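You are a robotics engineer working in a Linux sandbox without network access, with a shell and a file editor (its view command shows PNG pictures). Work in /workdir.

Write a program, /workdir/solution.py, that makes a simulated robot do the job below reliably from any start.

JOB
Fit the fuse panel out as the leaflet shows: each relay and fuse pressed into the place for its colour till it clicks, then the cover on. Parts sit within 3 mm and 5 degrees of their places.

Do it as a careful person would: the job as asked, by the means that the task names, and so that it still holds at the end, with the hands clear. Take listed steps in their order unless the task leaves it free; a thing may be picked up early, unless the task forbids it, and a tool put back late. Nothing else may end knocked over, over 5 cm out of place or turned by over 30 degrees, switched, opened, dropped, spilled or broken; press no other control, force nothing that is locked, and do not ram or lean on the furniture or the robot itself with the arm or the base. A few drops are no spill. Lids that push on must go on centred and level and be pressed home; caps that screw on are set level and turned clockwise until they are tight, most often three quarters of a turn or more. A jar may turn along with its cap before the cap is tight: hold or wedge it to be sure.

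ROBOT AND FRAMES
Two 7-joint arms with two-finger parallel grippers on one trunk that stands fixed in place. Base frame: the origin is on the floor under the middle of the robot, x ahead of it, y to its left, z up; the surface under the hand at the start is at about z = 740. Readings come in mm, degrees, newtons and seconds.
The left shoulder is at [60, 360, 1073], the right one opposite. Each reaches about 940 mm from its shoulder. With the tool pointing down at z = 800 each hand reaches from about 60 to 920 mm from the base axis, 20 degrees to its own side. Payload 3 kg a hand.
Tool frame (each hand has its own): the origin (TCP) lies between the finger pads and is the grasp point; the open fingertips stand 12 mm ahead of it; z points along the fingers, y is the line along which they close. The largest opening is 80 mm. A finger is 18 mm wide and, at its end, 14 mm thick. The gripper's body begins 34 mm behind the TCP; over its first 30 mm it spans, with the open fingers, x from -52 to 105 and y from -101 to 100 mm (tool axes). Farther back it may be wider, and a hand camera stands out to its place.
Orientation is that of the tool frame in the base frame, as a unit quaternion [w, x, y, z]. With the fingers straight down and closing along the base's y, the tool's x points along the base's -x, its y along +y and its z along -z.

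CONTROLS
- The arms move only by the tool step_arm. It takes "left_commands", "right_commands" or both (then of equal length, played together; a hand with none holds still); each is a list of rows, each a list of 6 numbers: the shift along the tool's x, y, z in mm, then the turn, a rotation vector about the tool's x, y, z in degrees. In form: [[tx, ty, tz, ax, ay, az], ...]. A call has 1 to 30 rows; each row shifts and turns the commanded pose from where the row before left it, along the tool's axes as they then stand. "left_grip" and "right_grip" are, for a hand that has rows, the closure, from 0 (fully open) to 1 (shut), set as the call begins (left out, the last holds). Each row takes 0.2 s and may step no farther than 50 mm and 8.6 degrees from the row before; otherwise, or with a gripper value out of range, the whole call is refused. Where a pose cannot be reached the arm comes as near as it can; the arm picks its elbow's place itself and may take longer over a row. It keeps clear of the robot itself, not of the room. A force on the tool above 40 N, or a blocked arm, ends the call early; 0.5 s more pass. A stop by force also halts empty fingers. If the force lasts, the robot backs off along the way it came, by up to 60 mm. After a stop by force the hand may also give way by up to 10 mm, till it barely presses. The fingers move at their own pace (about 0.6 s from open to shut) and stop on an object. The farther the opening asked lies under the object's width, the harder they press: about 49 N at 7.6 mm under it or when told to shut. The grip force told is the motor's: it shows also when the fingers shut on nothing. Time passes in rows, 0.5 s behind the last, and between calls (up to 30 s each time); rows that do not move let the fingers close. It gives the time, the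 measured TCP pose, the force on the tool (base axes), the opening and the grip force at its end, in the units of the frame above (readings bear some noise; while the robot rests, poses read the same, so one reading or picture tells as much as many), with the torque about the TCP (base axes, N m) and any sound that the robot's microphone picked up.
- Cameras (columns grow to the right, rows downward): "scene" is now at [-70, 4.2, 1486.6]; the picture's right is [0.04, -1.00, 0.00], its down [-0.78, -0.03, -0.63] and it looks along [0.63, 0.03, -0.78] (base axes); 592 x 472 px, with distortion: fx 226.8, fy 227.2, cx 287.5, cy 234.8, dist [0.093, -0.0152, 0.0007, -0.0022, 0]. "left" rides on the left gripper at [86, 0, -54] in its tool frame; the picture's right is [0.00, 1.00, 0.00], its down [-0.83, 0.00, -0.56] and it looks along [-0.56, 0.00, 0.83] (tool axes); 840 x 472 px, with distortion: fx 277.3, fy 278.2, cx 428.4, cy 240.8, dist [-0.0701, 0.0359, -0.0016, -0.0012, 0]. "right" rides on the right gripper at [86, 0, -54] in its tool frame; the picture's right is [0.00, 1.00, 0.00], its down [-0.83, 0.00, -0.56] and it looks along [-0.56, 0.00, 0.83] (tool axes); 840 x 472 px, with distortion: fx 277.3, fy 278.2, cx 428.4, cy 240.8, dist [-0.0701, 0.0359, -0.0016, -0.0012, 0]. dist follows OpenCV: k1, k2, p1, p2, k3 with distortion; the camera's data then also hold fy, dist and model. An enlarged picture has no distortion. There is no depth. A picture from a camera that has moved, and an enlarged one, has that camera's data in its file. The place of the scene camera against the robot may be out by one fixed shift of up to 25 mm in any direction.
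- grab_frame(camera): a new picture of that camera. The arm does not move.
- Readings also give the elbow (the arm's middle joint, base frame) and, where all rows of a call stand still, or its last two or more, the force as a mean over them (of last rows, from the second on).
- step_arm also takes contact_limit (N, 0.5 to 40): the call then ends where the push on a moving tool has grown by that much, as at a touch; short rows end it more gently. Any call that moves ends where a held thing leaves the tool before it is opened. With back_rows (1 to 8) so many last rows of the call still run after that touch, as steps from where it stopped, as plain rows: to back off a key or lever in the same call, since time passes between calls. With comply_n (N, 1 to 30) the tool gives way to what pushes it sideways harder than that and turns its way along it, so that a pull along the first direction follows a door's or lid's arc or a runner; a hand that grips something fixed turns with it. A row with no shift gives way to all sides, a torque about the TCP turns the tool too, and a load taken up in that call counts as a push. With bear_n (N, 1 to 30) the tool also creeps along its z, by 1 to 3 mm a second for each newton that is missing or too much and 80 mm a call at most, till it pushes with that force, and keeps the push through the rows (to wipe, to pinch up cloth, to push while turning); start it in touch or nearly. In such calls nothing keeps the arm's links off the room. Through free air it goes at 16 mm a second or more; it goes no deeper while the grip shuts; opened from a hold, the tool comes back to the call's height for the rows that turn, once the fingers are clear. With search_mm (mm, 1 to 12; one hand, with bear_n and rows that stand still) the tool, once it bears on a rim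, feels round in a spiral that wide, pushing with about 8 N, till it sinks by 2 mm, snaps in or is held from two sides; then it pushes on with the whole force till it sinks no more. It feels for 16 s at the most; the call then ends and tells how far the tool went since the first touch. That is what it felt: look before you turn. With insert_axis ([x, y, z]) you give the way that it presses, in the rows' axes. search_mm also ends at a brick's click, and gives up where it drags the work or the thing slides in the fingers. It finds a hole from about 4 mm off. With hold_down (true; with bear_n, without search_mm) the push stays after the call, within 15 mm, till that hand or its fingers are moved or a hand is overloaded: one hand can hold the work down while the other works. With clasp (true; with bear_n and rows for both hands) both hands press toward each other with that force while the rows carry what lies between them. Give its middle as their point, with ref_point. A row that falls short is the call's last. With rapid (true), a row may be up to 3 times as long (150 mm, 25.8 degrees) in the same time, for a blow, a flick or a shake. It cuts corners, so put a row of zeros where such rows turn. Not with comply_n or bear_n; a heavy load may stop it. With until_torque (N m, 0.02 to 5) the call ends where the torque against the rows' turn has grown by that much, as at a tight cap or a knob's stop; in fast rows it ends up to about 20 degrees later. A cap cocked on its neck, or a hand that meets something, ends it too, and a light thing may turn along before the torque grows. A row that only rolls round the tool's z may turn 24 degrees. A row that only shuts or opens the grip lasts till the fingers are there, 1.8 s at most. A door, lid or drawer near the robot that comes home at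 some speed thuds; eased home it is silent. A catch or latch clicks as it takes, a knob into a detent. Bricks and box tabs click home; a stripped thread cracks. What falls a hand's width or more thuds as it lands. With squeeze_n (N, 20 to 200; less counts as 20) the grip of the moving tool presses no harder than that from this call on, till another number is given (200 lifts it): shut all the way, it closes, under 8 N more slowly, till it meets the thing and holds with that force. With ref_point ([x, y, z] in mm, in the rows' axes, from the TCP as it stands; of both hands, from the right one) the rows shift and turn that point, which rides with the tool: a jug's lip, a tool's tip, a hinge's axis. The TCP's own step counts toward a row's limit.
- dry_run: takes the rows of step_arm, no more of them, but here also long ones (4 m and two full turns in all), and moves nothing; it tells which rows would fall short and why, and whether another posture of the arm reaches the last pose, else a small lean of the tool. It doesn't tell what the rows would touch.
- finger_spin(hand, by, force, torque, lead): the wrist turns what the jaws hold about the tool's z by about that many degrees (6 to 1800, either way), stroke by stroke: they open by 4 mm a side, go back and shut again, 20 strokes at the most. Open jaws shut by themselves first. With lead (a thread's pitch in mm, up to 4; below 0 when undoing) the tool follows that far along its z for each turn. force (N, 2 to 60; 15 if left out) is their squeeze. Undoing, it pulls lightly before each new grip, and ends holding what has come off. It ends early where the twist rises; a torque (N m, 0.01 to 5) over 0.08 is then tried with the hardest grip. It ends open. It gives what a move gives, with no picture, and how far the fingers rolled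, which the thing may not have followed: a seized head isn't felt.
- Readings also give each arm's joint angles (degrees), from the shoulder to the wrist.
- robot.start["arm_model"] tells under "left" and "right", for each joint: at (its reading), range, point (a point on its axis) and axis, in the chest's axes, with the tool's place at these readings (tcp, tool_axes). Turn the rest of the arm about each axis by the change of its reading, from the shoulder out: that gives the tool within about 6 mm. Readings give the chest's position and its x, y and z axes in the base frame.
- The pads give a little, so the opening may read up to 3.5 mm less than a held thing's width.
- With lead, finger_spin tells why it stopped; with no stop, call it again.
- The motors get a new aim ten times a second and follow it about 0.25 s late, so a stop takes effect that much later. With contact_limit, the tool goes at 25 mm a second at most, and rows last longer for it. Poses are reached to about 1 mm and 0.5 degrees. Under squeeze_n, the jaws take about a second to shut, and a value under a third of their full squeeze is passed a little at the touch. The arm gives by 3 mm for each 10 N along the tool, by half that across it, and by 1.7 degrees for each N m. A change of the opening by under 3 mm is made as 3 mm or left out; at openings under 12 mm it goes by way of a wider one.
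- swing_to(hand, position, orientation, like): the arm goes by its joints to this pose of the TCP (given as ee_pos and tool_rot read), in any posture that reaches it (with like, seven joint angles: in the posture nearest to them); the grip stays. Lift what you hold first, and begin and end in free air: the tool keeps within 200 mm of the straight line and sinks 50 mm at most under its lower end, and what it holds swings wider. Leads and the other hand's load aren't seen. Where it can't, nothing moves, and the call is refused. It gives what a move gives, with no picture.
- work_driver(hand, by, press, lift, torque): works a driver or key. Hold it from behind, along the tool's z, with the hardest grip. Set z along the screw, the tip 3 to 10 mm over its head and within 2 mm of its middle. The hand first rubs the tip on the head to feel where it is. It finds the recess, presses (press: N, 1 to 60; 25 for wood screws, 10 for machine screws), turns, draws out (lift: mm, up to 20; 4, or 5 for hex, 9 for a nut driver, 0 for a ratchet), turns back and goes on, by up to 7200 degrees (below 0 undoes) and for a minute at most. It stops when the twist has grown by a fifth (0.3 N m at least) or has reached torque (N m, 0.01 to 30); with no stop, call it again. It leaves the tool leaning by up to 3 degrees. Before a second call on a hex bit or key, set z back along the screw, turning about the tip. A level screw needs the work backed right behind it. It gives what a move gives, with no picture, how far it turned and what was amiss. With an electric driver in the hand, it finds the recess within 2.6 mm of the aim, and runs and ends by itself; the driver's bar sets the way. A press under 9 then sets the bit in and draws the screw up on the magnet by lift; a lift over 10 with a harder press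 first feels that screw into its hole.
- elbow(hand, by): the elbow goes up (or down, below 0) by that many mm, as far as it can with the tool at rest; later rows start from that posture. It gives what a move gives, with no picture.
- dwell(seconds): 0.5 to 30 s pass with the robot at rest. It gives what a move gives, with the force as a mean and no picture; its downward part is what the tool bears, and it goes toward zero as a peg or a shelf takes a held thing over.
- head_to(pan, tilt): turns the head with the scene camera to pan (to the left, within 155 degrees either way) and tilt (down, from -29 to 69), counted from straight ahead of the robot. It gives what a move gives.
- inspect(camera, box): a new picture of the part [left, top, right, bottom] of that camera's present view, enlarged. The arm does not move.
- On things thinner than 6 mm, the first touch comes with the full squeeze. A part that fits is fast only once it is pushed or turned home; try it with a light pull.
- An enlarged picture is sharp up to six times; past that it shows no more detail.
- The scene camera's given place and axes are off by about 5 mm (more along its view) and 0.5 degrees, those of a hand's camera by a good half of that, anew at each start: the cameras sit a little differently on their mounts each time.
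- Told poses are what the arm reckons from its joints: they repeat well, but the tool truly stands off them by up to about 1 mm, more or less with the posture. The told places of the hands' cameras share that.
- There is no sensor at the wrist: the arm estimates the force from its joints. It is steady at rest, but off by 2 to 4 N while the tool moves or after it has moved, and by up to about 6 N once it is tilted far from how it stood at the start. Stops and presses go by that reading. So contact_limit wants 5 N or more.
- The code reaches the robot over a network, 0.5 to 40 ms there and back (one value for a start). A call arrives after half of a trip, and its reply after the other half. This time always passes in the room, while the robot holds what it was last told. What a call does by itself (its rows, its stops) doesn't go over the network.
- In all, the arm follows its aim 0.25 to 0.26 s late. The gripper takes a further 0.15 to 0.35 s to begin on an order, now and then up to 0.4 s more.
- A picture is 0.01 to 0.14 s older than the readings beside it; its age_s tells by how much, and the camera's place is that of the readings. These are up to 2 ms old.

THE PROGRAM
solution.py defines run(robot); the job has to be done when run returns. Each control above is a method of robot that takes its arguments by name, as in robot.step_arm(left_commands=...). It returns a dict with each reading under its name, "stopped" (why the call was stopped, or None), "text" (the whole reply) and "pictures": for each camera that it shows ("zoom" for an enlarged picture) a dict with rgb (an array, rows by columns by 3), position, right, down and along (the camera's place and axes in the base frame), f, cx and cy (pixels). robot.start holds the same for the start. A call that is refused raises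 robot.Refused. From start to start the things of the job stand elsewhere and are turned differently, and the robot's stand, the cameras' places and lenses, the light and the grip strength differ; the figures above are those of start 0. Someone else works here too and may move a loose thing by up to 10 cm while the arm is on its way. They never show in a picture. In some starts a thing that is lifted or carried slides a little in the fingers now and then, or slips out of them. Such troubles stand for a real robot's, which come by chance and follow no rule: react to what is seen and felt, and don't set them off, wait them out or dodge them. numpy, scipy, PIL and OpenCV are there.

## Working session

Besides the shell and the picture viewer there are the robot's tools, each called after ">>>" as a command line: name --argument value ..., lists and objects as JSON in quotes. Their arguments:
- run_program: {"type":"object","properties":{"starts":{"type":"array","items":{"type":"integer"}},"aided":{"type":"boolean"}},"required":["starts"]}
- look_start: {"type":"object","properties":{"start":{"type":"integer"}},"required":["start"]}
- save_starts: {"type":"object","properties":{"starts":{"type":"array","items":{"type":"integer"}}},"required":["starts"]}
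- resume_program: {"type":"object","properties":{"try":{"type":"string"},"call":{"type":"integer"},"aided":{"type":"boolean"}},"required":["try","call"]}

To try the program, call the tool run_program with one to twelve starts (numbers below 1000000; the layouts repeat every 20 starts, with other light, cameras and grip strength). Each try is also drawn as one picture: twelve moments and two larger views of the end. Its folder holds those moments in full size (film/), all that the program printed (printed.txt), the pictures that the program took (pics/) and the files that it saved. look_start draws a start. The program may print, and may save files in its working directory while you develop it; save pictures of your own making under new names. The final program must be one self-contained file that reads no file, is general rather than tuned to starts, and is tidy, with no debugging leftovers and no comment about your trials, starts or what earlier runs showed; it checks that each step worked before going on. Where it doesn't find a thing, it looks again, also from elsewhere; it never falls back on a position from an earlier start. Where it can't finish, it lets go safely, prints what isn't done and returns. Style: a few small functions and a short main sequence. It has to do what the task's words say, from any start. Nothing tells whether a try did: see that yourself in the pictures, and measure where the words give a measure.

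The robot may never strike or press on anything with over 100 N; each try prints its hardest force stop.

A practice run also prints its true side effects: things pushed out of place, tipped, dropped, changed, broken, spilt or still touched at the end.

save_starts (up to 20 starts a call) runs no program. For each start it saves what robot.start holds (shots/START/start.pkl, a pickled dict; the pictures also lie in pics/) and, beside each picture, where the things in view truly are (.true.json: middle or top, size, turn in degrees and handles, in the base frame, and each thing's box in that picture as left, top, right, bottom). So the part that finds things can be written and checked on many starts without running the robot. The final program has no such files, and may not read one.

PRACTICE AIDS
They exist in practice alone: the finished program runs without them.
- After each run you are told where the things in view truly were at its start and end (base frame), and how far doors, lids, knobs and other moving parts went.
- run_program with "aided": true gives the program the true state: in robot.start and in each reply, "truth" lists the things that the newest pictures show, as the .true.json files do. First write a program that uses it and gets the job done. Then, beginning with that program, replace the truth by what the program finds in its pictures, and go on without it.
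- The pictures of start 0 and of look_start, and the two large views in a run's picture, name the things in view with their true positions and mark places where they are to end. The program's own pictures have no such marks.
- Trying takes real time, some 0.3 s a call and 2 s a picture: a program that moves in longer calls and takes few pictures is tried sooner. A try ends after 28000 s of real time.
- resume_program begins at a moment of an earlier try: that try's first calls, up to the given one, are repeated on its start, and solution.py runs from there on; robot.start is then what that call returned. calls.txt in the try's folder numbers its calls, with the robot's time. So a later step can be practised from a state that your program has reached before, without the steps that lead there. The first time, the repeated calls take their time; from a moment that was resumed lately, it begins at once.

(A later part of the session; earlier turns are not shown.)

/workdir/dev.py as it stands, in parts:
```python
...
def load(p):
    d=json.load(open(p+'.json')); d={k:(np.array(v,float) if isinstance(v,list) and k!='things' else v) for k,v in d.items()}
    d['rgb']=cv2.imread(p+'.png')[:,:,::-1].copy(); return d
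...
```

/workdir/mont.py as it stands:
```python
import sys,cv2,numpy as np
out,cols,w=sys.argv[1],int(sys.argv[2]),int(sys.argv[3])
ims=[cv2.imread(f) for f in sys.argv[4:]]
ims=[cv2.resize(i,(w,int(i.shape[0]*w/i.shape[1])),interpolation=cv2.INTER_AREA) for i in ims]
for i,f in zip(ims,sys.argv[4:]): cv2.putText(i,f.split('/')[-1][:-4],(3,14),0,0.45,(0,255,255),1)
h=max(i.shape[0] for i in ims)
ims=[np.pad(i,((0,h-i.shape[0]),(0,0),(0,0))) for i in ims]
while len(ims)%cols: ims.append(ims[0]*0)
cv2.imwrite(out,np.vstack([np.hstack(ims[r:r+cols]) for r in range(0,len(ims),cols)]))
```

View /workdir/v/a.png

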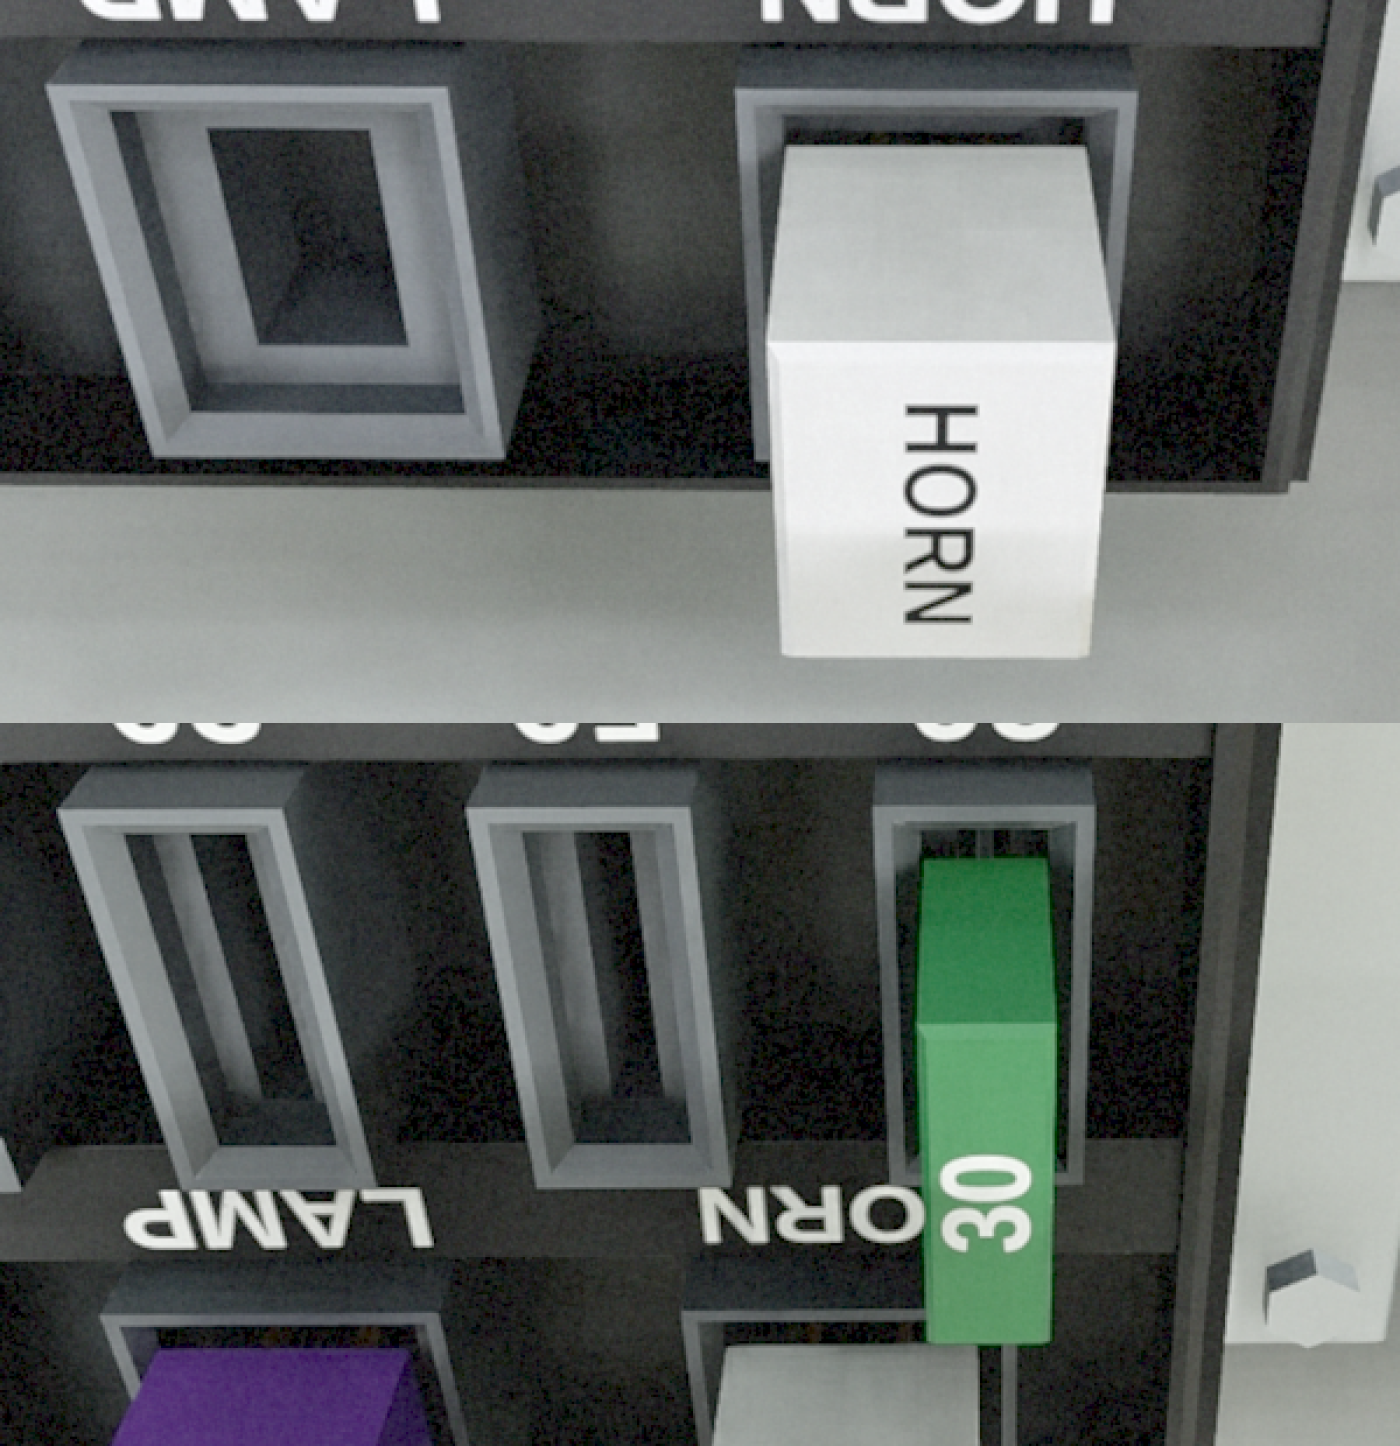

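```bash
cd /workdir && cat > solution.py <<'E'
import numpy as np
def show(i,r):
    ex=[l for l in r['text'].split('\n') if l and l.split(':')[0] not in KEYS]
    print(i,r['clock'],r['left_ee_pos'],r['left_tool_rot'],r['left_wrist_force'],ex or '',[k for k in r if k not in KEYS] or '')
def run(robot):
    global KEYS
    KEYS=set(robot.start)|{'left_mean force','right_mean force'}
    r=robot.step_arm(left_commands=[[0,0,3,0,0,0]]*3);show(0,r)
    for i in range(4):
        r=robot.step_arm(left_commands=[[0,0,0.01,0,0,0]]*10,bear_n=28,comply_n=3)
        show(i,r)
        if r['stopped']: break
    r=robot.step_arm(left_commands=[[0,0,0,0,0,0]]*3);show(0,r)
E
```

```text
(no output)
```

>>> resume_program --try "009_start0" --call 47

```text
start 0: the program ran to its end; ended at 87 s after 6 calls; force stops 0; side effects: panel relay0 is still touched; picture: runs/013_start0/film.png
truly, at the start (base frame, mm): fuse panel cover middle [759.0, -443.0, 768.0], turned 110.0 degrees; green blade fuse middle [605.0, 437.0, 744.0], turned 82.0 degrees; red blade fuse middle [690.0, 359.0, 744.0], turned 98.0 degrees; yellow blade fuse middle [717.0, 124.0, 744.0], turned -47.0 degrees; blue blade fuse middle [415.0, 58.0, 744.0], turned 68.0 degrees; yellow blade fuse middle [652.0, 212.0, 744.0], turned -32.0 degrees; orange blade fuse middle [373.0, 132.0, 744.0], turned 0.0 degrees; green blade fuse middle [655.0, 123.0, 744.0], turned -20.0 degrees; white plug-in relay middle [626.0, -230.0, 751.0], turned -137.0 degrees; purple plug-in relay middle [722.0, -223.0, 751.0], turned 46.0 degrees; purple plug-in relay middle [734.0, -35.0, 751.0], turned -8.0 degrees; teal plug-in relay middle [461.0, -69.0, 751.0], turned -120.0 degrees; relay strip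 middle [535.0, -335.0, 749.0], turned -90.0 degrees; fuse strip middle [565.0, 255.0, 749.0], turned -90.0 degrees; leaflet middle [889.0, -38.0, 873.0], turned -90.0 degrees
truly, at the end (base frame, mm): fuse panel cover middle [759.0, -443.0, 768.0], turned 110.0 degrees; red blade fuse middle [690.0, 359.0, 744.0], turned 98.0 degrees; yellow blade fuse middle [717.0, 124.0, 744.0], turned -47.0 degrees; blue blade fuse middle [415.0, 58.0, 744.0], turned 68.0 degrees; yellow blade fuse middle [652.0, 212.0, 744.0], turned -32.0 degrees; orange blade fuse middle [373.0, 132.0, 744.0], turned 0.0 degrees; green blade fuse middle [655.0, 123.0, 744.0], turned -20.0 degrees; white plug-in relay middle [604.0, 25.0, 781.0], turned -90.0 degrees; purple plug-in relay middle [722.0, -223.0, 751.0], turned 46.0 degrees; purple plug-in relay middle [734.0, -35.0, 751.0], turned -8.0 degrees; teal plug-in relay middle [461.0, -69.0, 751.0], turned -120.0 degrees; fuse strip middle [565.0, 255.0, 749.0], turned -90.0 degrees; leaflet middle [889.0, -38.0, 873.0], turned -90.0 degrees; relay strip middle [535.0, -335.0, 749.0], turned -90.0 degrees
0 75.7 [606.0, 24.3, 803.5] [-0.001, -0.001, 1.0, 0.001] [-2.0, 2.8, 2.3]  
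0 78.2 [605.5, 24.7, 798.4] [0.004, 0.0, 1.0, -0.003] [-2.2, 3.5, 26.0]  
1 80.7 [605.3, 24.6, 798.2] [0.006, 0.001, 1.0, -0.002] [-3.5, 3.6, 29.6]  
2 83.2 [605.2, 24.6, 798.0] [0.005, 0.0, 1.0, -0.002] [-3.9, 3.9, 28.5]  
3 85.7 [605.1, 24.7, 797.8] [0.006, 0.0, 1.0, -0.002] [-3.2, 3.9, 28.0]  
0 86.8 [605.1, 24.7, 797.8] [0.006, 0.0, 1.0, -0.001] [-2.9, 3.7, 27.5]
```

```bash
cd /workdir && cat > solution.py <<'E'
import numpy as np
def show(i,r):
    ex=[l for l in r['text'].split('\n') if l and l.split(':')[0] not in KEYS]
    print(i,r['clock'],r['left_ee_pos'],r['left_tool_rot'],r['left_wrist_force'],r['left_ft_torque'],ex or '',[k for k in r if k not in KEYS] or '')
def run(robot):
    global KEYS
    KEYS=set(robot.start)|{'left_mean force','right_mean force'}
    for d in [(1,0)]*4+[(-1,0)]*2+[(0,1)]*3+[(0,-1)]*5:
        r=robot.step_arm(left_commands=[[d[0],d[1],0,0,0,0]]+[[0]*6]*4,bear_n=28)
        show(d,r)
        if r['stopped']: break
E
```

```text
(no output)
```

>>> resume_program --try "013_start0" --call 53

```text
start 0: the program ran to its end; ended at 108 s after 14 calls; force stops 0; side effects: panel relay0 is still touched; picture: runs/014_start0/film.png
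truly, at the start (base frame, mm): fuse panel cover middle [759.0, -443.0, 768.0], turned 110.0 degrees; green blade fuse middle [605.0, 437.0, 744.0], turned 82.0 degrees; red blade fuse middle [690.0, 359.0, 744.0], turned 98.0 degrees; yellow blade fuse middle [717.0, 124.0, 744.0], turned -47.0 degrees; blue blade fuse middle [415.0, 58.0, 744.0], turned 68.0 degrees; yellow blade fuse middle [652.0, 212.0, 744.0], turned -32.0 degrees; orange blade fuse middle [373.0, 132.0, 744.0], turned 0.0 degrees; green blade fuse middle [655.0, 123.0, 744.0], turned -20.0 degrees; white plug-in relay middle [626.0, -230.0, 751.0], turned -137.0 degrees; purple plug-in relay middle [722.0, -223.0, 751.0], turned 46.0 degrees; purple plug-in relay middle [734.0, -35.0, 751.0], turned -8.0 degrees; teal plug-in relay middle [461.0, -69.0, 751.0], turned -120.0 degrees; relay strip middle [535.0, -335.0, 749.0], turned -90.0 degrees; fuse strip middle [565.0, 255.0, 749.0], turned -90.0 degrees; leaflet middle [889.0, -38.0, 873.0], turned -90.0 degrees
truly, at the end (base frame, mm): fuse panel cover middle [759.0, -443.0, 768.0], turned 110.0 degrees; red blade fuse middle [690.0, 359.0, 744.0], turned 98.0 degrees; yellow blade fuse middle [717.0, 124.0, 744.0], turned -47.0 degrees; blue blade fuse middle [415.0, 58.0, 744.0], turned 68.0 degrees; yellow blade fuse middle [652.0, 212.0, 744.0], turned -32.0 degrees; orange blade fuse middle [373.0, 132.0, 744.0], turned 0.0 degrees; green blade fuse middle [655.0, 123.0, 744.0], turned -20.0 degrees; white plug-in relay middle [604.0, 25.0, 781.0], turned -90.0 degrees; purple plug-in relay middle [722.0, -223.0, 751.0], turned 46.0 degrees; purple plug-in relay middle [734.0, -35.0, 751.0], turned -8.0 degrees; teal plug-in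 relay middle [461.0, -69.0, 751.0], turned -120.0 degrees; fuse strip middle [565.0, 255.0, 749.0], turned -90.0 degrees; leaflet middle [889.0, -38.0, 873.0], turned -90.0 degrees; relay strip middle [535.0, -335.0, 749.0], turned -90.0 degrees
(1, 0) 88.3 [605.0, 24.6, 797.7] [0.007, 0.0, 1.0, -0.001] [-2.1, 3.1, 28.2] [0.11, 0.04, 0.2]  
(1, 0) 89.8 [604.9, 24.6, 797.6] [0.007, 0.0, 1.0, -0.002] [-0.7, 3.1, 29.0] [0.02, 0.07, 0.12]  
(1, 0) 91.3 [604.9, 24.6, 797.6] [0.008, 0.0, 1.0, -0.002] [3.4, 2.2, 27.0] [0.0, -0.12, 0.16]  
(1, 0) 92.8 [604.8, 24.7, 797.5] [0.01, 0.0, 1.0, -0.003] [5.4, 2.2, 28.2] [-0.01, -0.15, 0.13]  
(-1, 0) 94.3 [604.8, 24.6, 797.5] [0.009, 0.0, 1.0, -0.002] [3.1, 2.5, 28.6] [0.02, -0.09, 0.18]  
(-1, 0) 95.8 [604.8, 24.6, 797.4] [0.009, 0.0, 1.0, -0.002] [-0.2, 2.7, 28.5] [0.17, -0.14, 0.22]  
(0, 1) 97.3 [604.7, 24.6, 797.4] [0.009, 0.0, 1.0, -0.002] [1.1, 0.6, 27.3] [0.07, -0.29, 0.31]  
(0, 1) 98.8 [604.7, 24.7, 797.3] [0.009, 0.0, 1.0, -0.003] [1.8, -0.8, 28.7] [-0.1, -0.04, 0.18]  
(0, 1) 100.3 [604.6, 24.8, 797.3] [0.01, 0.0, 1.0, -0.004] [2.3, -2.6, 28.3] [-0.16, -0.04, 0.12]  
(0, -1) 101.8 [604.6, 24.9, 797.0] [0.009, 0.0, 1.0, -0.003] [1.8, -0.7, 28.9] [-0.11, -0.03, 0.12]  
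(0, -1) 103.3 [604.6, 24.8, 797.0] [0.009, 0.0, 1.0, -0.003] [0.8, 1.2, 29.5] [-0.03, -0.06, 0.13]  
(0, -1) 104.8 [604.5, 24.8, 796.9] [0.008, 0.0, 1.0, -0.002] [1.1, 2.7, 27.6] [-0.01, -0.06, 0.12]  
(0, -1) 106.3 [604.5, 24.8, 796.9] [0.008, 0.0, 1.0, -0.001] [-0.2, 4.7, 27.5] [-0.08, -0.26, -0.03]  
(0, -1) 107.8 [604.5, 24.7, 796.8] [0.007, 0.0, 1.0, -0.001] [-1.3, 7.4, 28.6] [-0.07, -0.3, 0.07]
```

```bash
cd /workdir && cat > solution.py <<'E'
import numpy as np
def show(i,r):
    ex=[l for l in r['text'].split('\n') if l and l.split(':')[0] not in KEYS]
    print(i,r['left_ee_pos'],r['left_wrist_force'],ex or '',[k for k in r if k not in KEYS] or '')
def run(robot):
    global KEYS
    KEYS=set(robot.start)|{'left_mean force','right_mean force'}
    r=robot.step_arm(left_commands=[[1.7,0.3,3,0,0,0],[0,0,3,0,0,0]]);show(0,r)
    for i in range(16):
        r=robot.step_arm(left_commands=[[0,0,1.7,0,0,0],[0]*6,[0]*6])
        show(i,r)
        if r['stopped']: break
E
```

```text
(no output)
```

>>> resume_program --try "009_start0" --call 47

```text
start 0: the program ran to its end; ended at 93 s after 17 calls; force stops 1, the hardest at 44 N; side effects: panel relay0 is still touched; picture: runs/015_start0/film.png
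truly, at the start (base frame, mm): fuse panel cover middle [759.0, -443.0, 768.0], turned 110.0 degrees; green blade fuse middle [605.0, 437.0, 744.0], turned 82.0 degrees; red blade fuse middle [690.0, 359.0, 744.0], turned 98.0 degrees; yellow blade fuse middle [717.0, 124.0, 744.0], turned -47.0 degrees; blue blade fuse middle [415.0, 58.0, 744.0], turned 68.0 degrees; yellow blade fuse middle [652.0, 212.0, 744.0], turned -32.0 degrees; orange blade fuse middle [373.0, 132.0, 744.0], turned 0.0 degrees; green blade fuse middle [655.0, 123.0, 744.0], turned -20.0 degrees; white plug-in relay middle [626.0, -230.0, 751.0], turned -137.0 degrees; purple plug-in relay middle [722.0, -223.0, 751.0], turned 46.0 degrees; purple plug-in relay middle [734.0, -35.0, 751.0], turned -8.0 degrees; teal plug-in relay middle [461.0, -69.0, 751.0], turned -120.0 degrees; relay strip middle [535.0, -335.0, 749.0], turned -90.0 degrees; fuse strip middle [565.0, 255.0, 749.0], turned -90.0 degrees; leaflet middle [889.0, -38.0, 873.0], turned -90.0 degrees
truly, at the end (base frame, mm): fuse panel cover middle [759.0, -443.0, 768.0], turned 110.0 degrees; red blade fuse middle [690.0, 359.0, 744.0], turned 98.0 degrees; yellow blade fuse middle [717.0, 124.0, 744.0], turned -47.0 degrees; blue blade fuse middle [415.0, 58.0, 744.0], turned 68.0 degrees; yellow blade fuse middle [652.0, 212.0, 744.0], turned -32.0 degrees; orange blade fuse middle [373.0, 132.0, 744.0], turned 0.0 degrees; green blade fuse middle [655.0, 123.0, 744.0], turned -20.0 degrees; white plug-in relay middle [604.0, 25.0, 781.0], turned -90.0 degrees; purple plug-in relay middle [722.0, -223.0, 751.0], turned 46.0 degrees; purple plug-in relay middle [734.0, -35.0, 751.0], turned -8.0 degrees; teal plug-in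 relay middle [461.0, -69.0, 751.0], turned -120.0 degrees; fuse strip middle [565.0, 255.0, 749.0], turned -90.0 degrees; leaflet middle [889.0, -38.0, 873.0], turned -90.0 degrees; relay strip middle [535.0, -335.0, 749.0], turned -90.0 degrees
0 [604.2, 24.7, 806.3] [-1.0, 0.9, 1.4]  
0 [604.2, 24.5, 804.0] [-0.7, -0.2, 1.4]  
1 [604.2, 24.5, 803.6] [-0.4, 0.2, 3.0]  
2 [604.5, 24.5, 802.4] [-1.8, 1.0, 6.3]  
3 [604.4, 24.6, 802.1] [-0.6, 1.2, 6.9]  
4 [604.1, 24.5, 801.4] [-1.7, 0.8, 10.6]  
5 [604.3, 24.6, 800.6] [-2.6, 1.1, 12.0]  
6 [604.3, 24.6, 800.4] [-3.1, 1.4, 13.7]  
7 [604.6, 24.6, 799.6] [-4.0, 2.5, 16.7]  
8 [604.7, 24.6, 799.3] [-5.1, 3.1, 18.9]  
9 [604.8, 24.5, 799.1] [-6.3, 3.8, 21.5]  
10 [604.9, 24.5, 798.6] [-7.1, 5.0, 24.8]  
11 [605.2, 24.4, 798.1] [-7.9, 5.4, 27.1]  
12 [605.3, 24.4, 797.7] [-8.6, 5.6, 29.4]  
13 [605.2, 24.4, 797.5] [-10.4, 7.1, 34.1]  
14 [605.2, 24.5, 797.5] [-11.7, 7.9, 36.8]  
15 [605.2, 24.5, 797.4] [-4.8, 1.9, 5.3] ['stops so far: 1, the hardest at 44 N', 'stopped in row 2 (left hand): the force on the tool passed its limit at 44 N (the readings are from after the stop); the commanded pose is now the measured one'] ['stops so far', 'stopped in row 2 (left hand)']
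```

```bash
cd /workdir && python mont.py v/a.png 4 480 runs/002_start0/pics/0{04,05,06,09,10,11,14}_zoom.png runs/003_start0/pics/*_zoom.png
```

```text
(no output)
```

View /workdir/v/a.png

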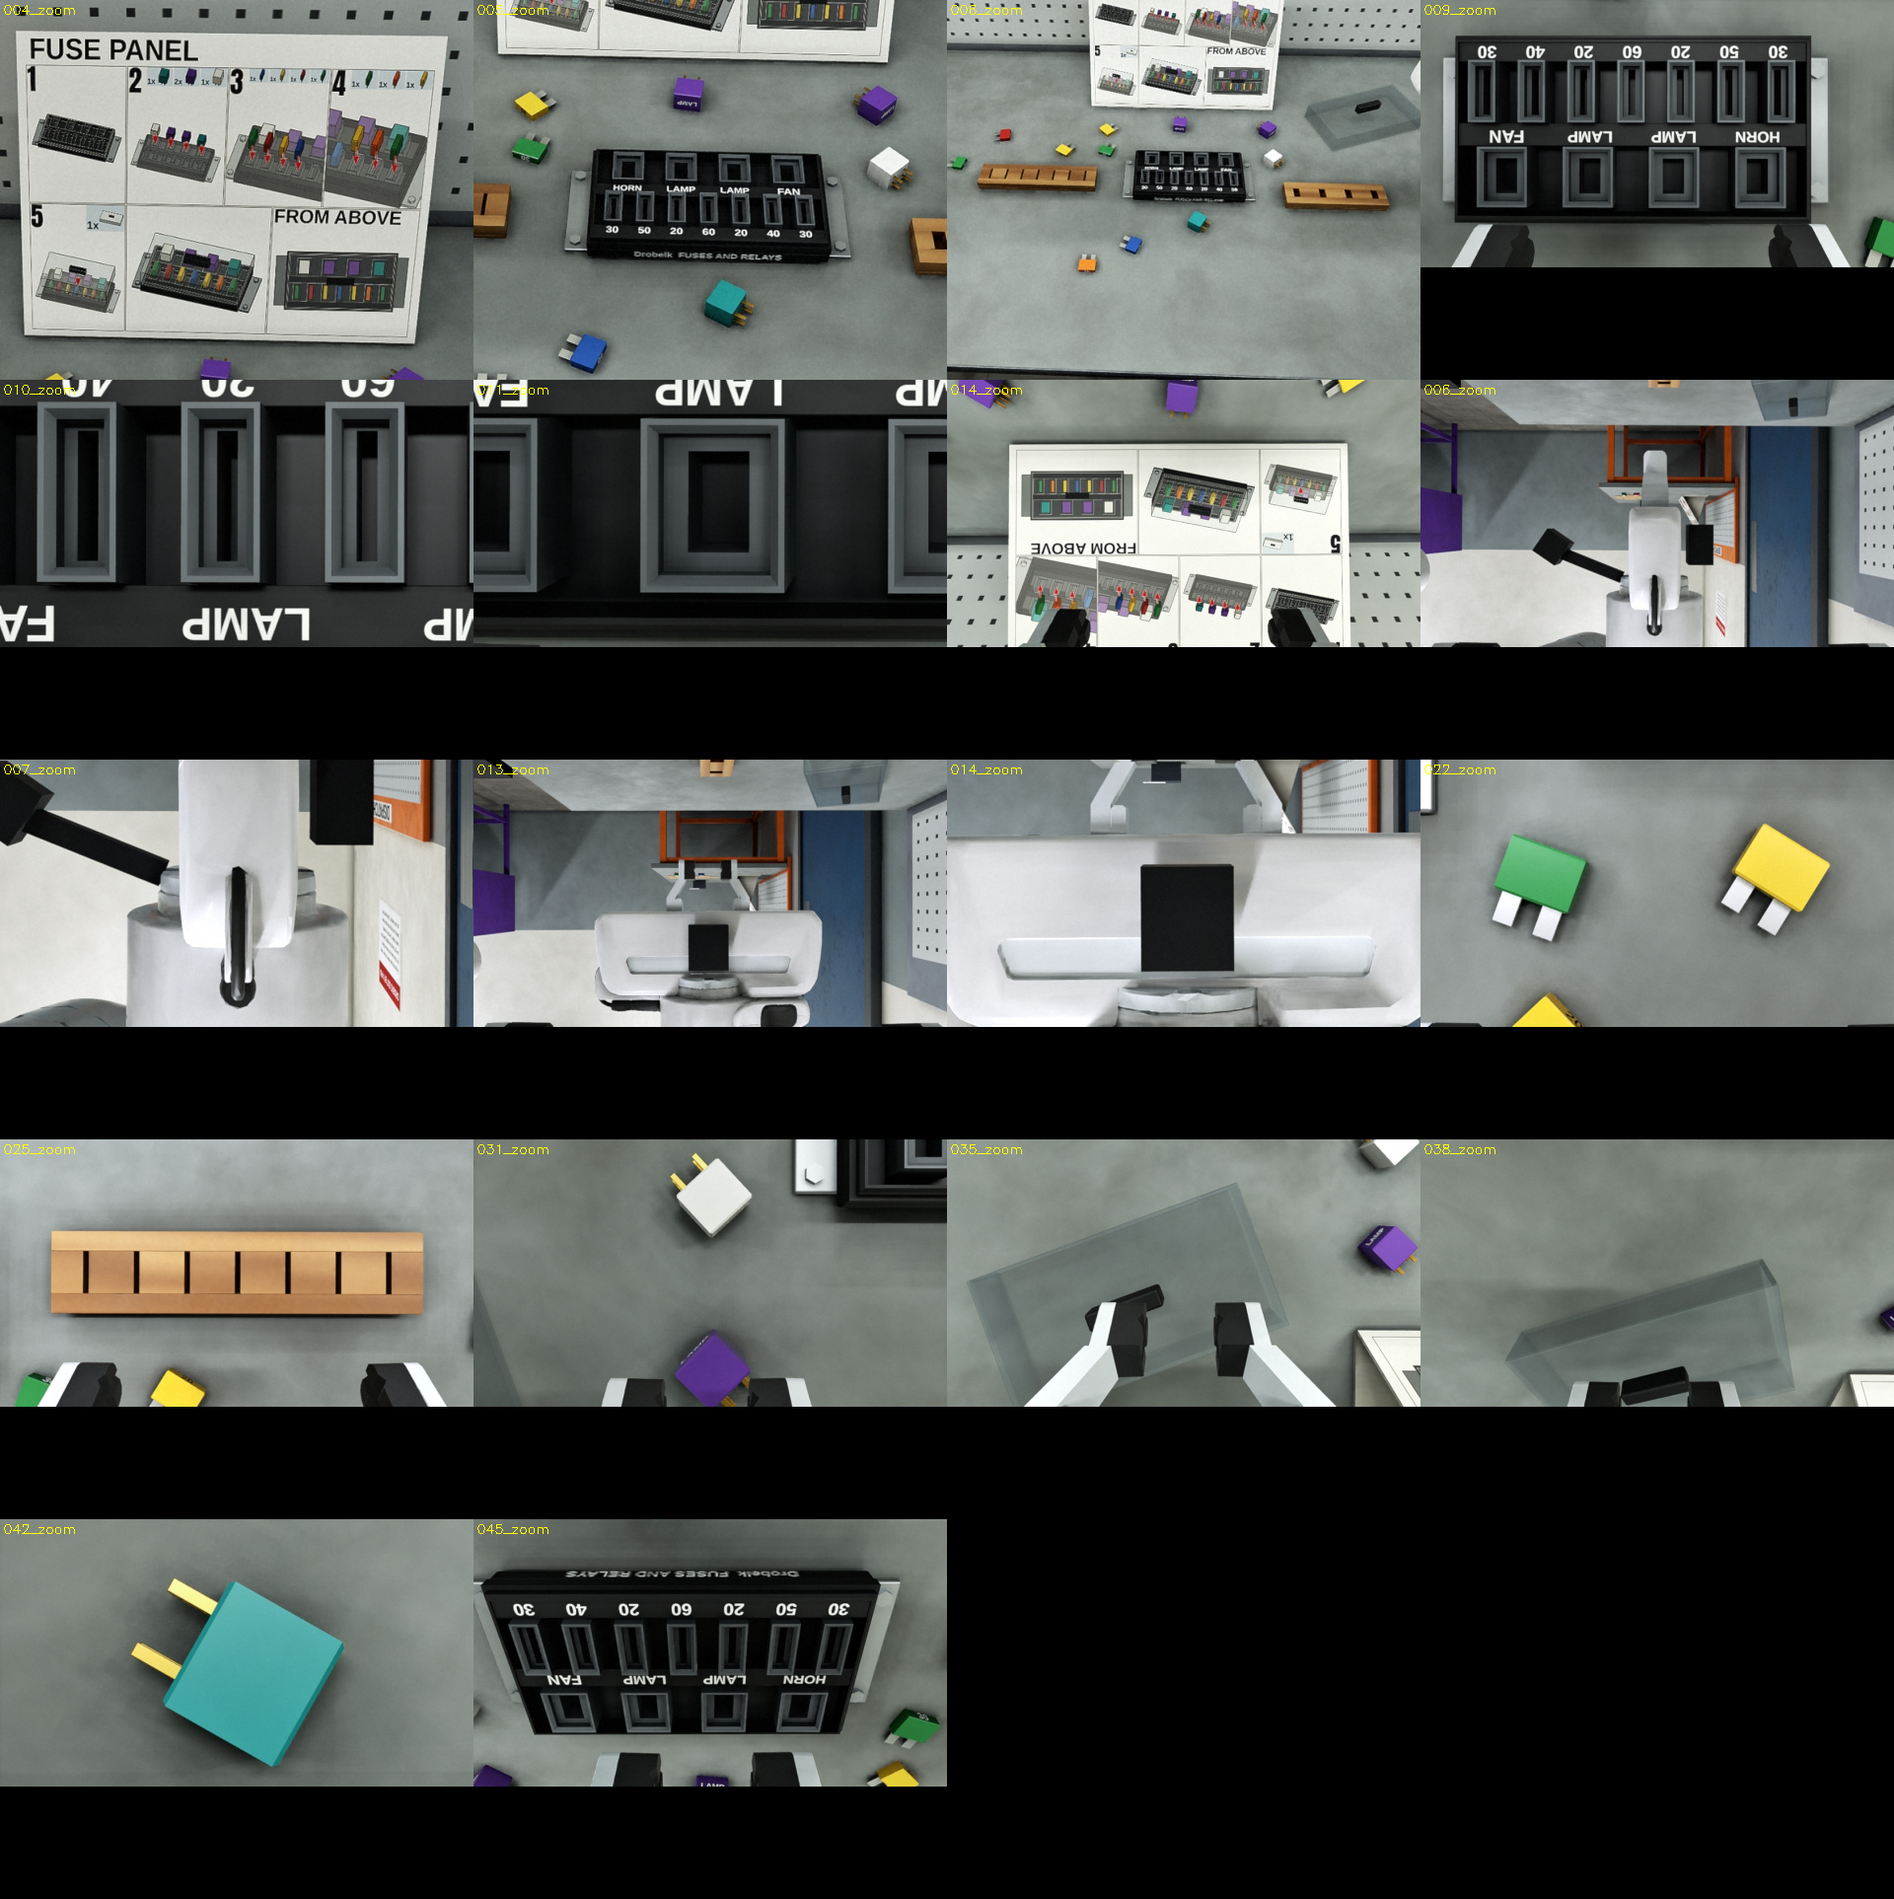

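```bash
cd /workdir && cat > solution.py <<'E'
import numpy as np
def show(i,r):
    ex=[l for l in r['text'].split('\n') if l and l.split(':')[0] not in KEYS]
    print(i,r['left_ee_pos'],r['left_wrist_force'],r['left_ft_torque'],ex or '')
def run(robot):
    global KEYS
    KEYS=set(robot.start)|{'left_mean force','right_mean force'}
    r=robot.step_arm(left_commands=[[2.2,0.3,3,0,0,0],[0,0,3,0,0,0]]);show(0,r)
    for i in range(24):
        F=np.array(r['left_wrist_force'])-[-0.8,0.5,1]
        if F[2]>37: break
        r=robot.step_arm(left_commands=[[-F[0]*0.4+0.2,F[1]*0.4+0.1,1.7 if F[2]<30 else 0.7,0,0,0],[0]*6,[0]*6])
        show(i,r)
        if r['stopped']: break
    r=robot.step_arm(left_commands=[[0,0,-8,0,0,0],[0,0,-8,0,0,0],[0]*6]);show(0,r)
    r=robot.step_arm(left_commands=[[0]*6],left_grip=0.3)
    robot.inspect(camera='left',box=[330,220,530,333])
    r=robot.step_arm(left_commands=[[-40,0,-20,0,0,0],[-35,0,0,0,0,0]],left_grip=0.)
    robot.inspect(camera='left',box=[330,20,530,133])
    robot.grab_frame(camera='left')
E
```

```text
(no output)
```

>>> resume_program --try "009_start0" --call 47

```text
start 0: the program ran to its end; ended at 101 s after 26 calls; force stops 0; side effects: none; picture: runs/016_start0/film.png
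truly, at the start (base frame, mm): fuse panel cover middle [759.0, -443.0, 768.0], turned 110.0 degrees; green blade fuse middle [605.0, 437.0, 744.0], turned 82.0 degrees; red blade fuse middle [690.0, 359.0, 744.0], turned 98.0 degrees; yellow blade fuse middle [717.0, 124.0, 744.0], turned -47.0 degrees; blue blade fuse middle [415.0, 58.0, 744.0], turned 68.0 degrees; yellow blade fuse middle [652.0, 212.0, 744.0], turned -32.0 degrees; orange blade fuse middle [373.0, 132.0, 744.0], turned 0.0 degrees; green blade fuse middle [655.0, 123.0, 744.0], turned -20.0 degrees; white plug-in relay middle [626.0, -230.0, 751.0], turned -137.0 degrees; purple plug-in relay middle [722.0, -223.0, 751.0], turned 46.0 degrees; purple plug-in relay middle [734.0, -35.0, 751.0], turned -8.0 degrees; teal plug-in relay middle [461.0, -69.0, 751.0], turned -120.0 degrees; relay strip middle [535.0, -335.0, 749.0], turned -90.0 degrees; fuse strip middle [565.0, 255.0, 749.0], turned -90.0 degrees; leaflet middle [889.0, -38.0, 873.0], turned -90.0 degrees
truly, at the end (base frame, mm): fuse panel cover middle [759.0, -443.0, 768.0], turned 110.0 degrees; green blade fuse middle [605.0, 437.0, 744.0], turned 82.0 degrees; yellow blade fuse middle [717.0, 124.0, 744.0], turned -47.0 degrees; blue blade fuse middle [415.0, 58.0, 744.0], turned 68.0 degrees; yellow blade fuse middle [652.0, 212.0, 744.0], turned -32.0 degrees; orange blade fuse middle [373.0, 132.0, 744.0], turned 0.0 degrees; green blade fuse middle [655.0, 123.0, 744.0], turned -20.0 degrees; white plug-in relay middle [602.0, 25.0, 782.0], turned -90.0 degrees; purple plug-in relay middle [722.0, -223.0, 751.0], turned 46.0 degrees; purple plug-in relay middle [734.0, -35.0, 751.0], turned -8.0 degrees; teal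 plug-in relay middle [461.0, -69.0, 751.0], turned -120.0 degrees; leaflet middle [889.0, -38.0, 873.0], turned -90.0 degrees; fuse strip middle [565.0, 255.0, 749.0], turned -90.0 degrees; relay strip middle [535.0, -335.0, 749.0], turned -90.0 degrees
0 [603.2, 24.7, 806.3] [-0.6, 0.9, 1.2] [0.14, -0.01, 0.12] 
0 [603.1, 24.5, 803.9] [-0.3, -0.2, 1.5] [0.03, -0.12, 0.06] 
1 [603.2, 24.5, 803.4] [-1.0, 0.9, 3.5] [0.06, -0.08, 0.0] 
2 [603.3, 24.7, 802.5] [-1.3, -0.6, 5.7] [-0.02, -0.17, 0.0] 
3 [603.2, 24.7, 802.2] [-0.8, 1.3, 7.6] [0.07, -0.26, -0.07] 
4 [602.9, 24.6, 801.5] [-0.7, -0.4, 10.4] [0.19, -0.19, -0.07] 
5 [602.8, 24.7, 800.6] [-1.5, 1.4, 12.1] [0.24, -0.02, -0.07] 
6 [602.8, 24.8, 800.4] [-1.3, 0.0, 13.2] [0.17, 0.04, -0.09] 
7 [602.8, 24.9, 799.9] [-0.2, 0.5, 16.0] [0.13, -0.02, 0.0] 
8 [602.8, 24.9, 799.5] [-0.6, 1.2, 18.8] [0.19, 0.08, 0.05] 
9 [603.0, 24.8, 799.0] [-1.9, 1.9, 22.1] [0.23, 0.11, 0.03] 
10 [603.0, 24.9, 798.7] [-2.1, 1.1, 24.1] [0.14, 0.15, 0.03] 
11 [603.0, 24.6, 798.4] [-0.2, 0.8, 25.9] [0.15, 0.13, -0.04] 
12 [603.0, 24.6, 798.3] [-1.2, 1.4, 29.7] [0.2, 0.2, -0.02] 
13 [603.1, 24.6, 798.2] [-1.3, 0.1, 31.7] [0.21, 0.3, -0.03] 
14 [603.1, 24.6, 798.2] [0.7, -0.1, 33.1] [0.22, 0.32, -0.04] 
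15 [603.1, 24.6, 798.2] [-0.2, 0.5, 35.1] [0.24, 0.32, -0.04] 
16 [603.1, 24.6, 798.2] [-0.1, 0.5, 35.1] [0.23, 0.31, -0.05] 
17 [603.2, 24.6, 798.0] [-0.5, 0.7, 36.9] [0.24, 0.32, -0.03] 
18 [603.3, 24.9, 797.8] [-0.7, 1.1, 38.1] [0.27, 0.34, -0.04] 
0 [603.3, 24.9, 797.8] [12.8, -7.3, 3.2] [0.11, 0.16, -0.05]
```

```bash
cd /workdir && ls runs/016_start0/pics | tail -7; python mont.py v/a.png 2 640 $(ls runs/016_start0/pics/*.png | tail -3)
```

```text
087_zoom.json
087_zoom.png
090_zoom.json
090_zoom.png
091_left.json
091_left.png
```

View /workdir/v/a.png

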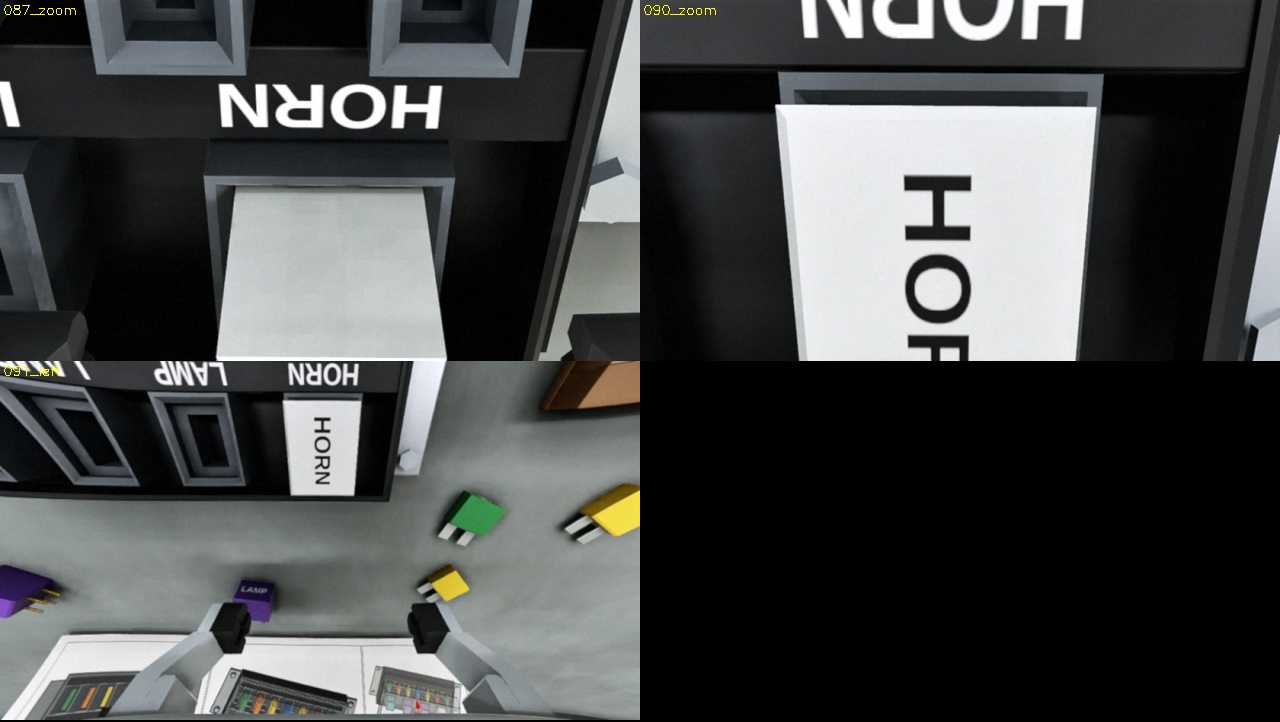

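```bash
cd /workdir && cat > solution.py <<'E'
import numpy as np
def show(i,r):
    ex=[l for l in r['text'].split('\n') if l and l.split(':')[0] not in KEYS]
    print(i,r['left_ee_pos'],r['left_wrist_force'],ex or '')
def run(robot):
    global KEYS
    KEYS=set(robot.start)|{'left_mean force','right_mean force'}
    r=robot.step_arm(left_commands=[[1.2,0.3,3,0,0,0],[0,0,3,0,0,0]]);show(0,r)
    for i,dz in enumerate([3,3,3,-2,-2,-2,-2,-2,-2,3,3,3,3]+[2]*12):
        F=np.array(r['left_wrist_force'])-[-0.8,0.5,1]
        if F[2]>35: break
        r=robot.step_arm(left_commands=[[-F[0]*0.4+0.12*dz,F[1]*0.4+0.06*dz,dz,0,0,0],[0]*6,[0]*6])
        show(dz,r)
        if r['stopped']: break
    robot.inspect(camera='left',box=[330,220,530,333])
E
```

```text
(no output)
```

>>> resume_program --try "009_start0" --call 47

```text
start 0: the program ran to its end; ended at 99 s after 22 calls; force stops 0; side effects: panel relay0 is still touched; picture: runs/017_start0/film.png
truly, at the start (base frame, mm): fuse panel cover middle [759.0, -443.0, 768.0], turned 110.0 degrees; green blade fuse middle [605.0, 437.0, 744.0], turned 82.0 degrees; red blade fuse middle [690.0, 359.0, 744.0], turned 98.0 degrees; yellow blade fuse middle [717.0, 124.0, 744.0], turned -47.0 degrees; blue blade fuse middle [415.0, 58.0, 744.0], turned 68.0 degrees; yellow blade fuse middle [652.0, 212.0, 744.0], turned -32.0 degrees; orange blade fuse middle [373.0, 132.0, 744.0], turned 0.0 degrees; green blade fuse middle [655.0, 123.0, 744.0], turned -20.0 degrees; white plug-in relay middle [626.0, -230.0, 751.0], turned -137.0 degrees; purple plug-in relay middle [722.0, -223.0, 751.0], turned 46.0 degrees; purple plug-in relay middle [734.0, -35.0, 751.0], turned -8.0 degrees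; teal plug-in relay middle [461.0, -69.0, 751.0], turned -120.0 degrees; relay strip middle [535.0, -335.0, 749.0], turned -90.0 degrees; fuse strip middle [565.0, 255.0, 749.0], turned -90.0 degrees; leaflet middle [889.0, -38.0, 873.0], turned -90.0 degrees
truly, at the end (base frame, mm): fuse panel cover middle [759.0, -443.0, 768.0], turned 110.0 degrees; red blade fuse middle [690.0, 359.0, 744.0], turned 98.0 degrees; yellow blade fuse middle [717.0, 124.0, 744.0], turned -47.0 degrees; blue blade fuse middle [415.0, 58.0, 744.0], turned 68.0 degrees; yellow blade fuse middle [652.0, 212.0, 744.0], turned -32.0 degrees; orange blade fuse middle [373.0, 132.0, 744.0], turned 0.0 degrees; green blade fuse middle [655.0, 123.0, 744.0], turned -20.0 degrees; white plug-in relay middle [605.0, 22.0, 788.0], turned -90.0 degrees; purple plug-in relay middle [722.0, -223.0, 751.0], turned 46.0 degrees; purple plug-in relay middle [734.0, -35.0, 751.0], turned -8.0 degrees; teal plug-in relay middle [461.0, -69.0, 751.0], turned -120.0 degrees; fuse strip middle [565.0, 255.0, 749.0], turned -90.0 degrees; leaflet middle [889.0, -38.0, 873.0], turned -90.0 degrees; relay strip middle [535.0, -335.0, 749.0], turned -90.0 degrees
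0 [604.5, 24.8, 806.1] [-1.4, 1.1, 1.4] 
3 [603.8, 24.7, 803.4] [-0.2, -1.4, 1.8] 
3 [604.0, 24.5, 802.3] [-1.2, 0.4, 5.7] 
3 [604.0, 24.7, 801.3] [-0.7, 1.1, 10.0] 
-2 [603.9, 24.7, 801.3] [0.5, 0.3, 6.8] 
-2 [604.0, 24.7, 801.3] [-0.6, 0.0, 3.5] 
-2 [604.1, 24.6, 801.3] [-3.1, 0.3, 0.5] 
-2 [603.9, 23.6, 804.5] [1.8, -0.7, 0.1] 
-2 [605.0, 23.9, 806.6] [0.6, -0.4, -0.4] 
-2 [606.0, 22.9, 808.4] [0.2, -0.8, 0.0] 
3 [605.8, 22.8, 805.6] [-0.5, -2.3, 0.5] 
3 [606.3, 22.0, 804.5] [0.2, -0.7, 4.4] 
3 [606.4, 21.9, 804.5] [-1.7, 0.5, 10.5] 
3 [606.5, 21.8, 804.5] [-5.6, 2.5, 18.1] 
2 [606.3, 22.0, 804.6] [2.9, 2.8, 19.1] 
2 [606.4, 21.9, 804.5] [-0.9, 2.9, 22.8] 
2 [606.4, 22.0, 804.5] [-2.9, 0.4, 26.6] 
2 [606.3, 22.0, 804.5] [2.6, 0.9, 27.1] 
2 [606.5, 21.9, 804.4] [-6.1, 2.5, 33.7] 
2 [606.4, 22.0, 804.3] [0.6, 0.0, 34.2] 
2 [606.4, 21.9, 804.3] [-1.5, 1.1, 39.8]
```

```bash
cd /workdir && cat > solution.py <<'E'
import numpy as np
def show(i,r):
    ex=[l for l in r['text'].split('\n') if l and l.split(':')[0] not in KEYS]
    print(i,r['left_ee_pos'],r['left_wrist_force'],ex or '')
def run(robot):
    global KEYS
    KEYS=set(robot.start)|{'left_mean force','right_mean force'}
    r=robot.step_arm(left_commands=[[1.0,0.4,3,0,0,0],[0,0,3,0,0,0],[0,0,2.5,0,0,0]]);show(0,r)
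    for i,dz in enumerate([3,3,3]+[2]*12):
        p=np.array(r['left_ee_pos'])
        r=robot.step_arm(left_commands=[[0.33*dz+(p[0]-604.4),0.2*dz+(24.7-p[1]),dz,0,0,0],[0]*6,[0]*6])
        show(dz,r)
        if r['stopped']: break
    robot.inspect(camera='left',box=[330,220,530,333])
E
```

```text
(no output)
```

>>> resume_program --try "009_start0" --call 47

```text
start 0: the program ran to its end; ended at 92 s after 17 calls; force stops 1, the hardest at 43 N; side effects: panel relay0 is still touched; picture: runs/018_start0/film.png
truly, at the start (base frame, mm): fuse panel cover middle [759.0, -443.0, 768.0], turned 110.0 degrees; green blade fuse middle [605.0, 437.0, 744.0], turned 82.0 degrees; red blade fuse middle [690.0, 359.0, 744.0], turned 98.0 degrees; yellow blade fuse middle [717.0, 124.0, 744.0], turned -47.0 degrees; blue blade fuse middle [415.0, 58.0, 744.0], turned 68.0 degrees; yellow blade fuse middle [652.0, 212.0, 744.0], turned -32.0 degrees; orange blade fuse middle [373.0, 132.0, 744.0], turned 0.0 degrees; green blade fuse middle [655.0, 123.0, 744.0], turned -20.0 degrees; white plug-in relay middle [626.0, -230.0, 751.0], turned -137.0 degrees; purple plug-in relay middle [722.0, -223.0, 751.0], turned 46.0 degrees; purple plug-in relay middle [734.0, -35.0, 751.0], turned -8.0 degrees; teal plug-in relay middle [461.0, -69.0, 751.0], turned -120.0 degrees; relay strip middle [535.0, -335.0, 749.0], turned -90.0 degrees; fuse strip middle [565.0, 255.0, 749.0], turned -90.0 degrees; leaflet middle [889.0, -38.0, 873.0], turned -90.0 degrees
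truly, at the end (base frame, mm): fuse panel cover middle [759.0, -443.0, 768.0], turned 110.0 degrees; red blade fuse middle [690.0, 359.0, 744.0], turned 98.0 degrees; yellow blade fuse middle [717.0, 124.0, 744.0], turned -47.0 degrees; blue blade fuse middle [415.0, 58.0, 744.0], turned 68.0 degrees; yellow blade fuse middle [652.0, 212.0, 744.0], turned -32.0 degrees; orange blade fuse middle [373.0, 132.0, 744.0], turned 0.0 degrees; green blade fuse middle [655.0, 123.0, 744.0], turned -20.0 degrees; white plug-in relay middle [603.0, 25.0, 778.0], turned -90.0 degrees; purple plug-in relay middle [722.0, -223.0, 751.0], turned 46.0 degrees; purple plug-in relay middle [734.0, -35.0, 751.0], turned -8.0 degrees; teal plug-in relay middle [461.0, -69.0, 751.0], turned -120.0 degrees; fuse strip middle [565.0, 255.0, 749.0], turned -90.0 degrees; leaflet middle [889.0, -38.0, 873.0], turned -90.0 degrees; relay strip middle [535.0, -335.0, 749.0], turned -90.0 degrees
0 [604.6, 24.4, 803.9] [-1.2, 1.4, 1.1] 
3 [603.8, 24.7, 802.7] [-0.4, -0.7, 5.5] 
3 [603.8, 24.7, 801.7] [-0.5, -1.4, 9.2] 
3 [603.7, 24.8, 800.4] [-1.6, -1.4, 13.1] 
2 [603.7, 24.7, 799.9] [-2.8, -0.7, 16.8] 
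2 [603.6, 24.8, 799.7] [-3.2, -1.8, 19.2] 
2 [603.6, 24.8, 799.1] [-4.9, -0.7, 22.6] 
2 [603.7, 24.8, 798.6] [-6.1, 0.2, 26.5] 
2 [603.9, 24.8, 798.1] [-6.6, -1.1, 28.4] 
2 [604.2, 25.1, 797.0] [-6.2, -0.3, 30.7] 
2 [604.1, 25.0, 795.8] [-5.0, -0.5, 30.4] 
2 [604.1, 24.9, 794.3] [-1.8, -1.4, 29.6] ['heard: snap']
2 [604.2, 24.8, 794.3] [-3.9, -0.3, 34.0] 
2 [604.2, 24.8, 794.3] [-1.7, -2.0, 37.0] 
2 [604.3, 24.8, 794.1] [-2.9, -1.3, 40.7] 
2 [604.3, 24.8, 794.0] [-3.4, 0.7, 4.7] ['stops so far: 1, the hardest at 43 N', 'stopped in row 2 (left hand): the force on the tool passed its limit at 43 N (the readings are from after the stop); the commanded pose is now the measured one']
```

```bash
cd /workdir
cat S.py; python - <<'E'
import pickle
V=pickle.load(open('/workdir/runs/009_start0/views.pkl','rb'))
print([(v['n'],v['hand'],round(v['f'])) for v in V])
E
```

```text
import glob,pickle,time
for f in sorted(glob.glob('/workdir/src/*.py')): exec(compile(open(f).read(),f,'exec'))
from dev import data,montage,load
CAL=pickle.load(open('/workdir/cal.pkl','rb'))
def toolT(t):
    M=np.eye(4); M[:3,:3]=t[1]; M[:3,3]=t[0]; return M
def dview(d,s):
    x=CAL[s,d['hand']]; M=toolT(d['tool'])
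    return View(d,M@nudge(CAMERA,x[:6]),[hand(M,d['gap'])._replace(boxes=hand(M,d['gap']).boxes[:6])])
def draw(view,shape,pose,im=None,col=(255,0,255),r=1):
    im=view.rgb.astype(np.uint8).copy() if im is None else im
    for u in view.project(find_edges(view,shape,pose,1)[0]): cv2.circle(im,(int(round(u[0])),int(round(u[1]))),r,col,-1)
    return im
[(3, 'left', 811), (6, 'right', 811), (8, 'left', 428), (10, 'left', 630), (16, 'left', 435), (18, 'left', 441), (21, 'right', 437), (23, 'right', 441), (26, 'right', 1068), (29, 'right', 935), (35, 'right', 864), (46, 'left', 557), (53, 'left', 792), (60, 'right', 901), (71, 'right', 923), (77, 'right', 864), (87, 'left', 557), (94, 'left', 798), (100, 'left', 901), (111, 'left', 927), (117, 'left', 860), (127, 'right', 567), (134, 'right', 813), (140, 'left', 927), (146, 'left', 860), (155, 'right', 567), (162, 'right', 810)]
```

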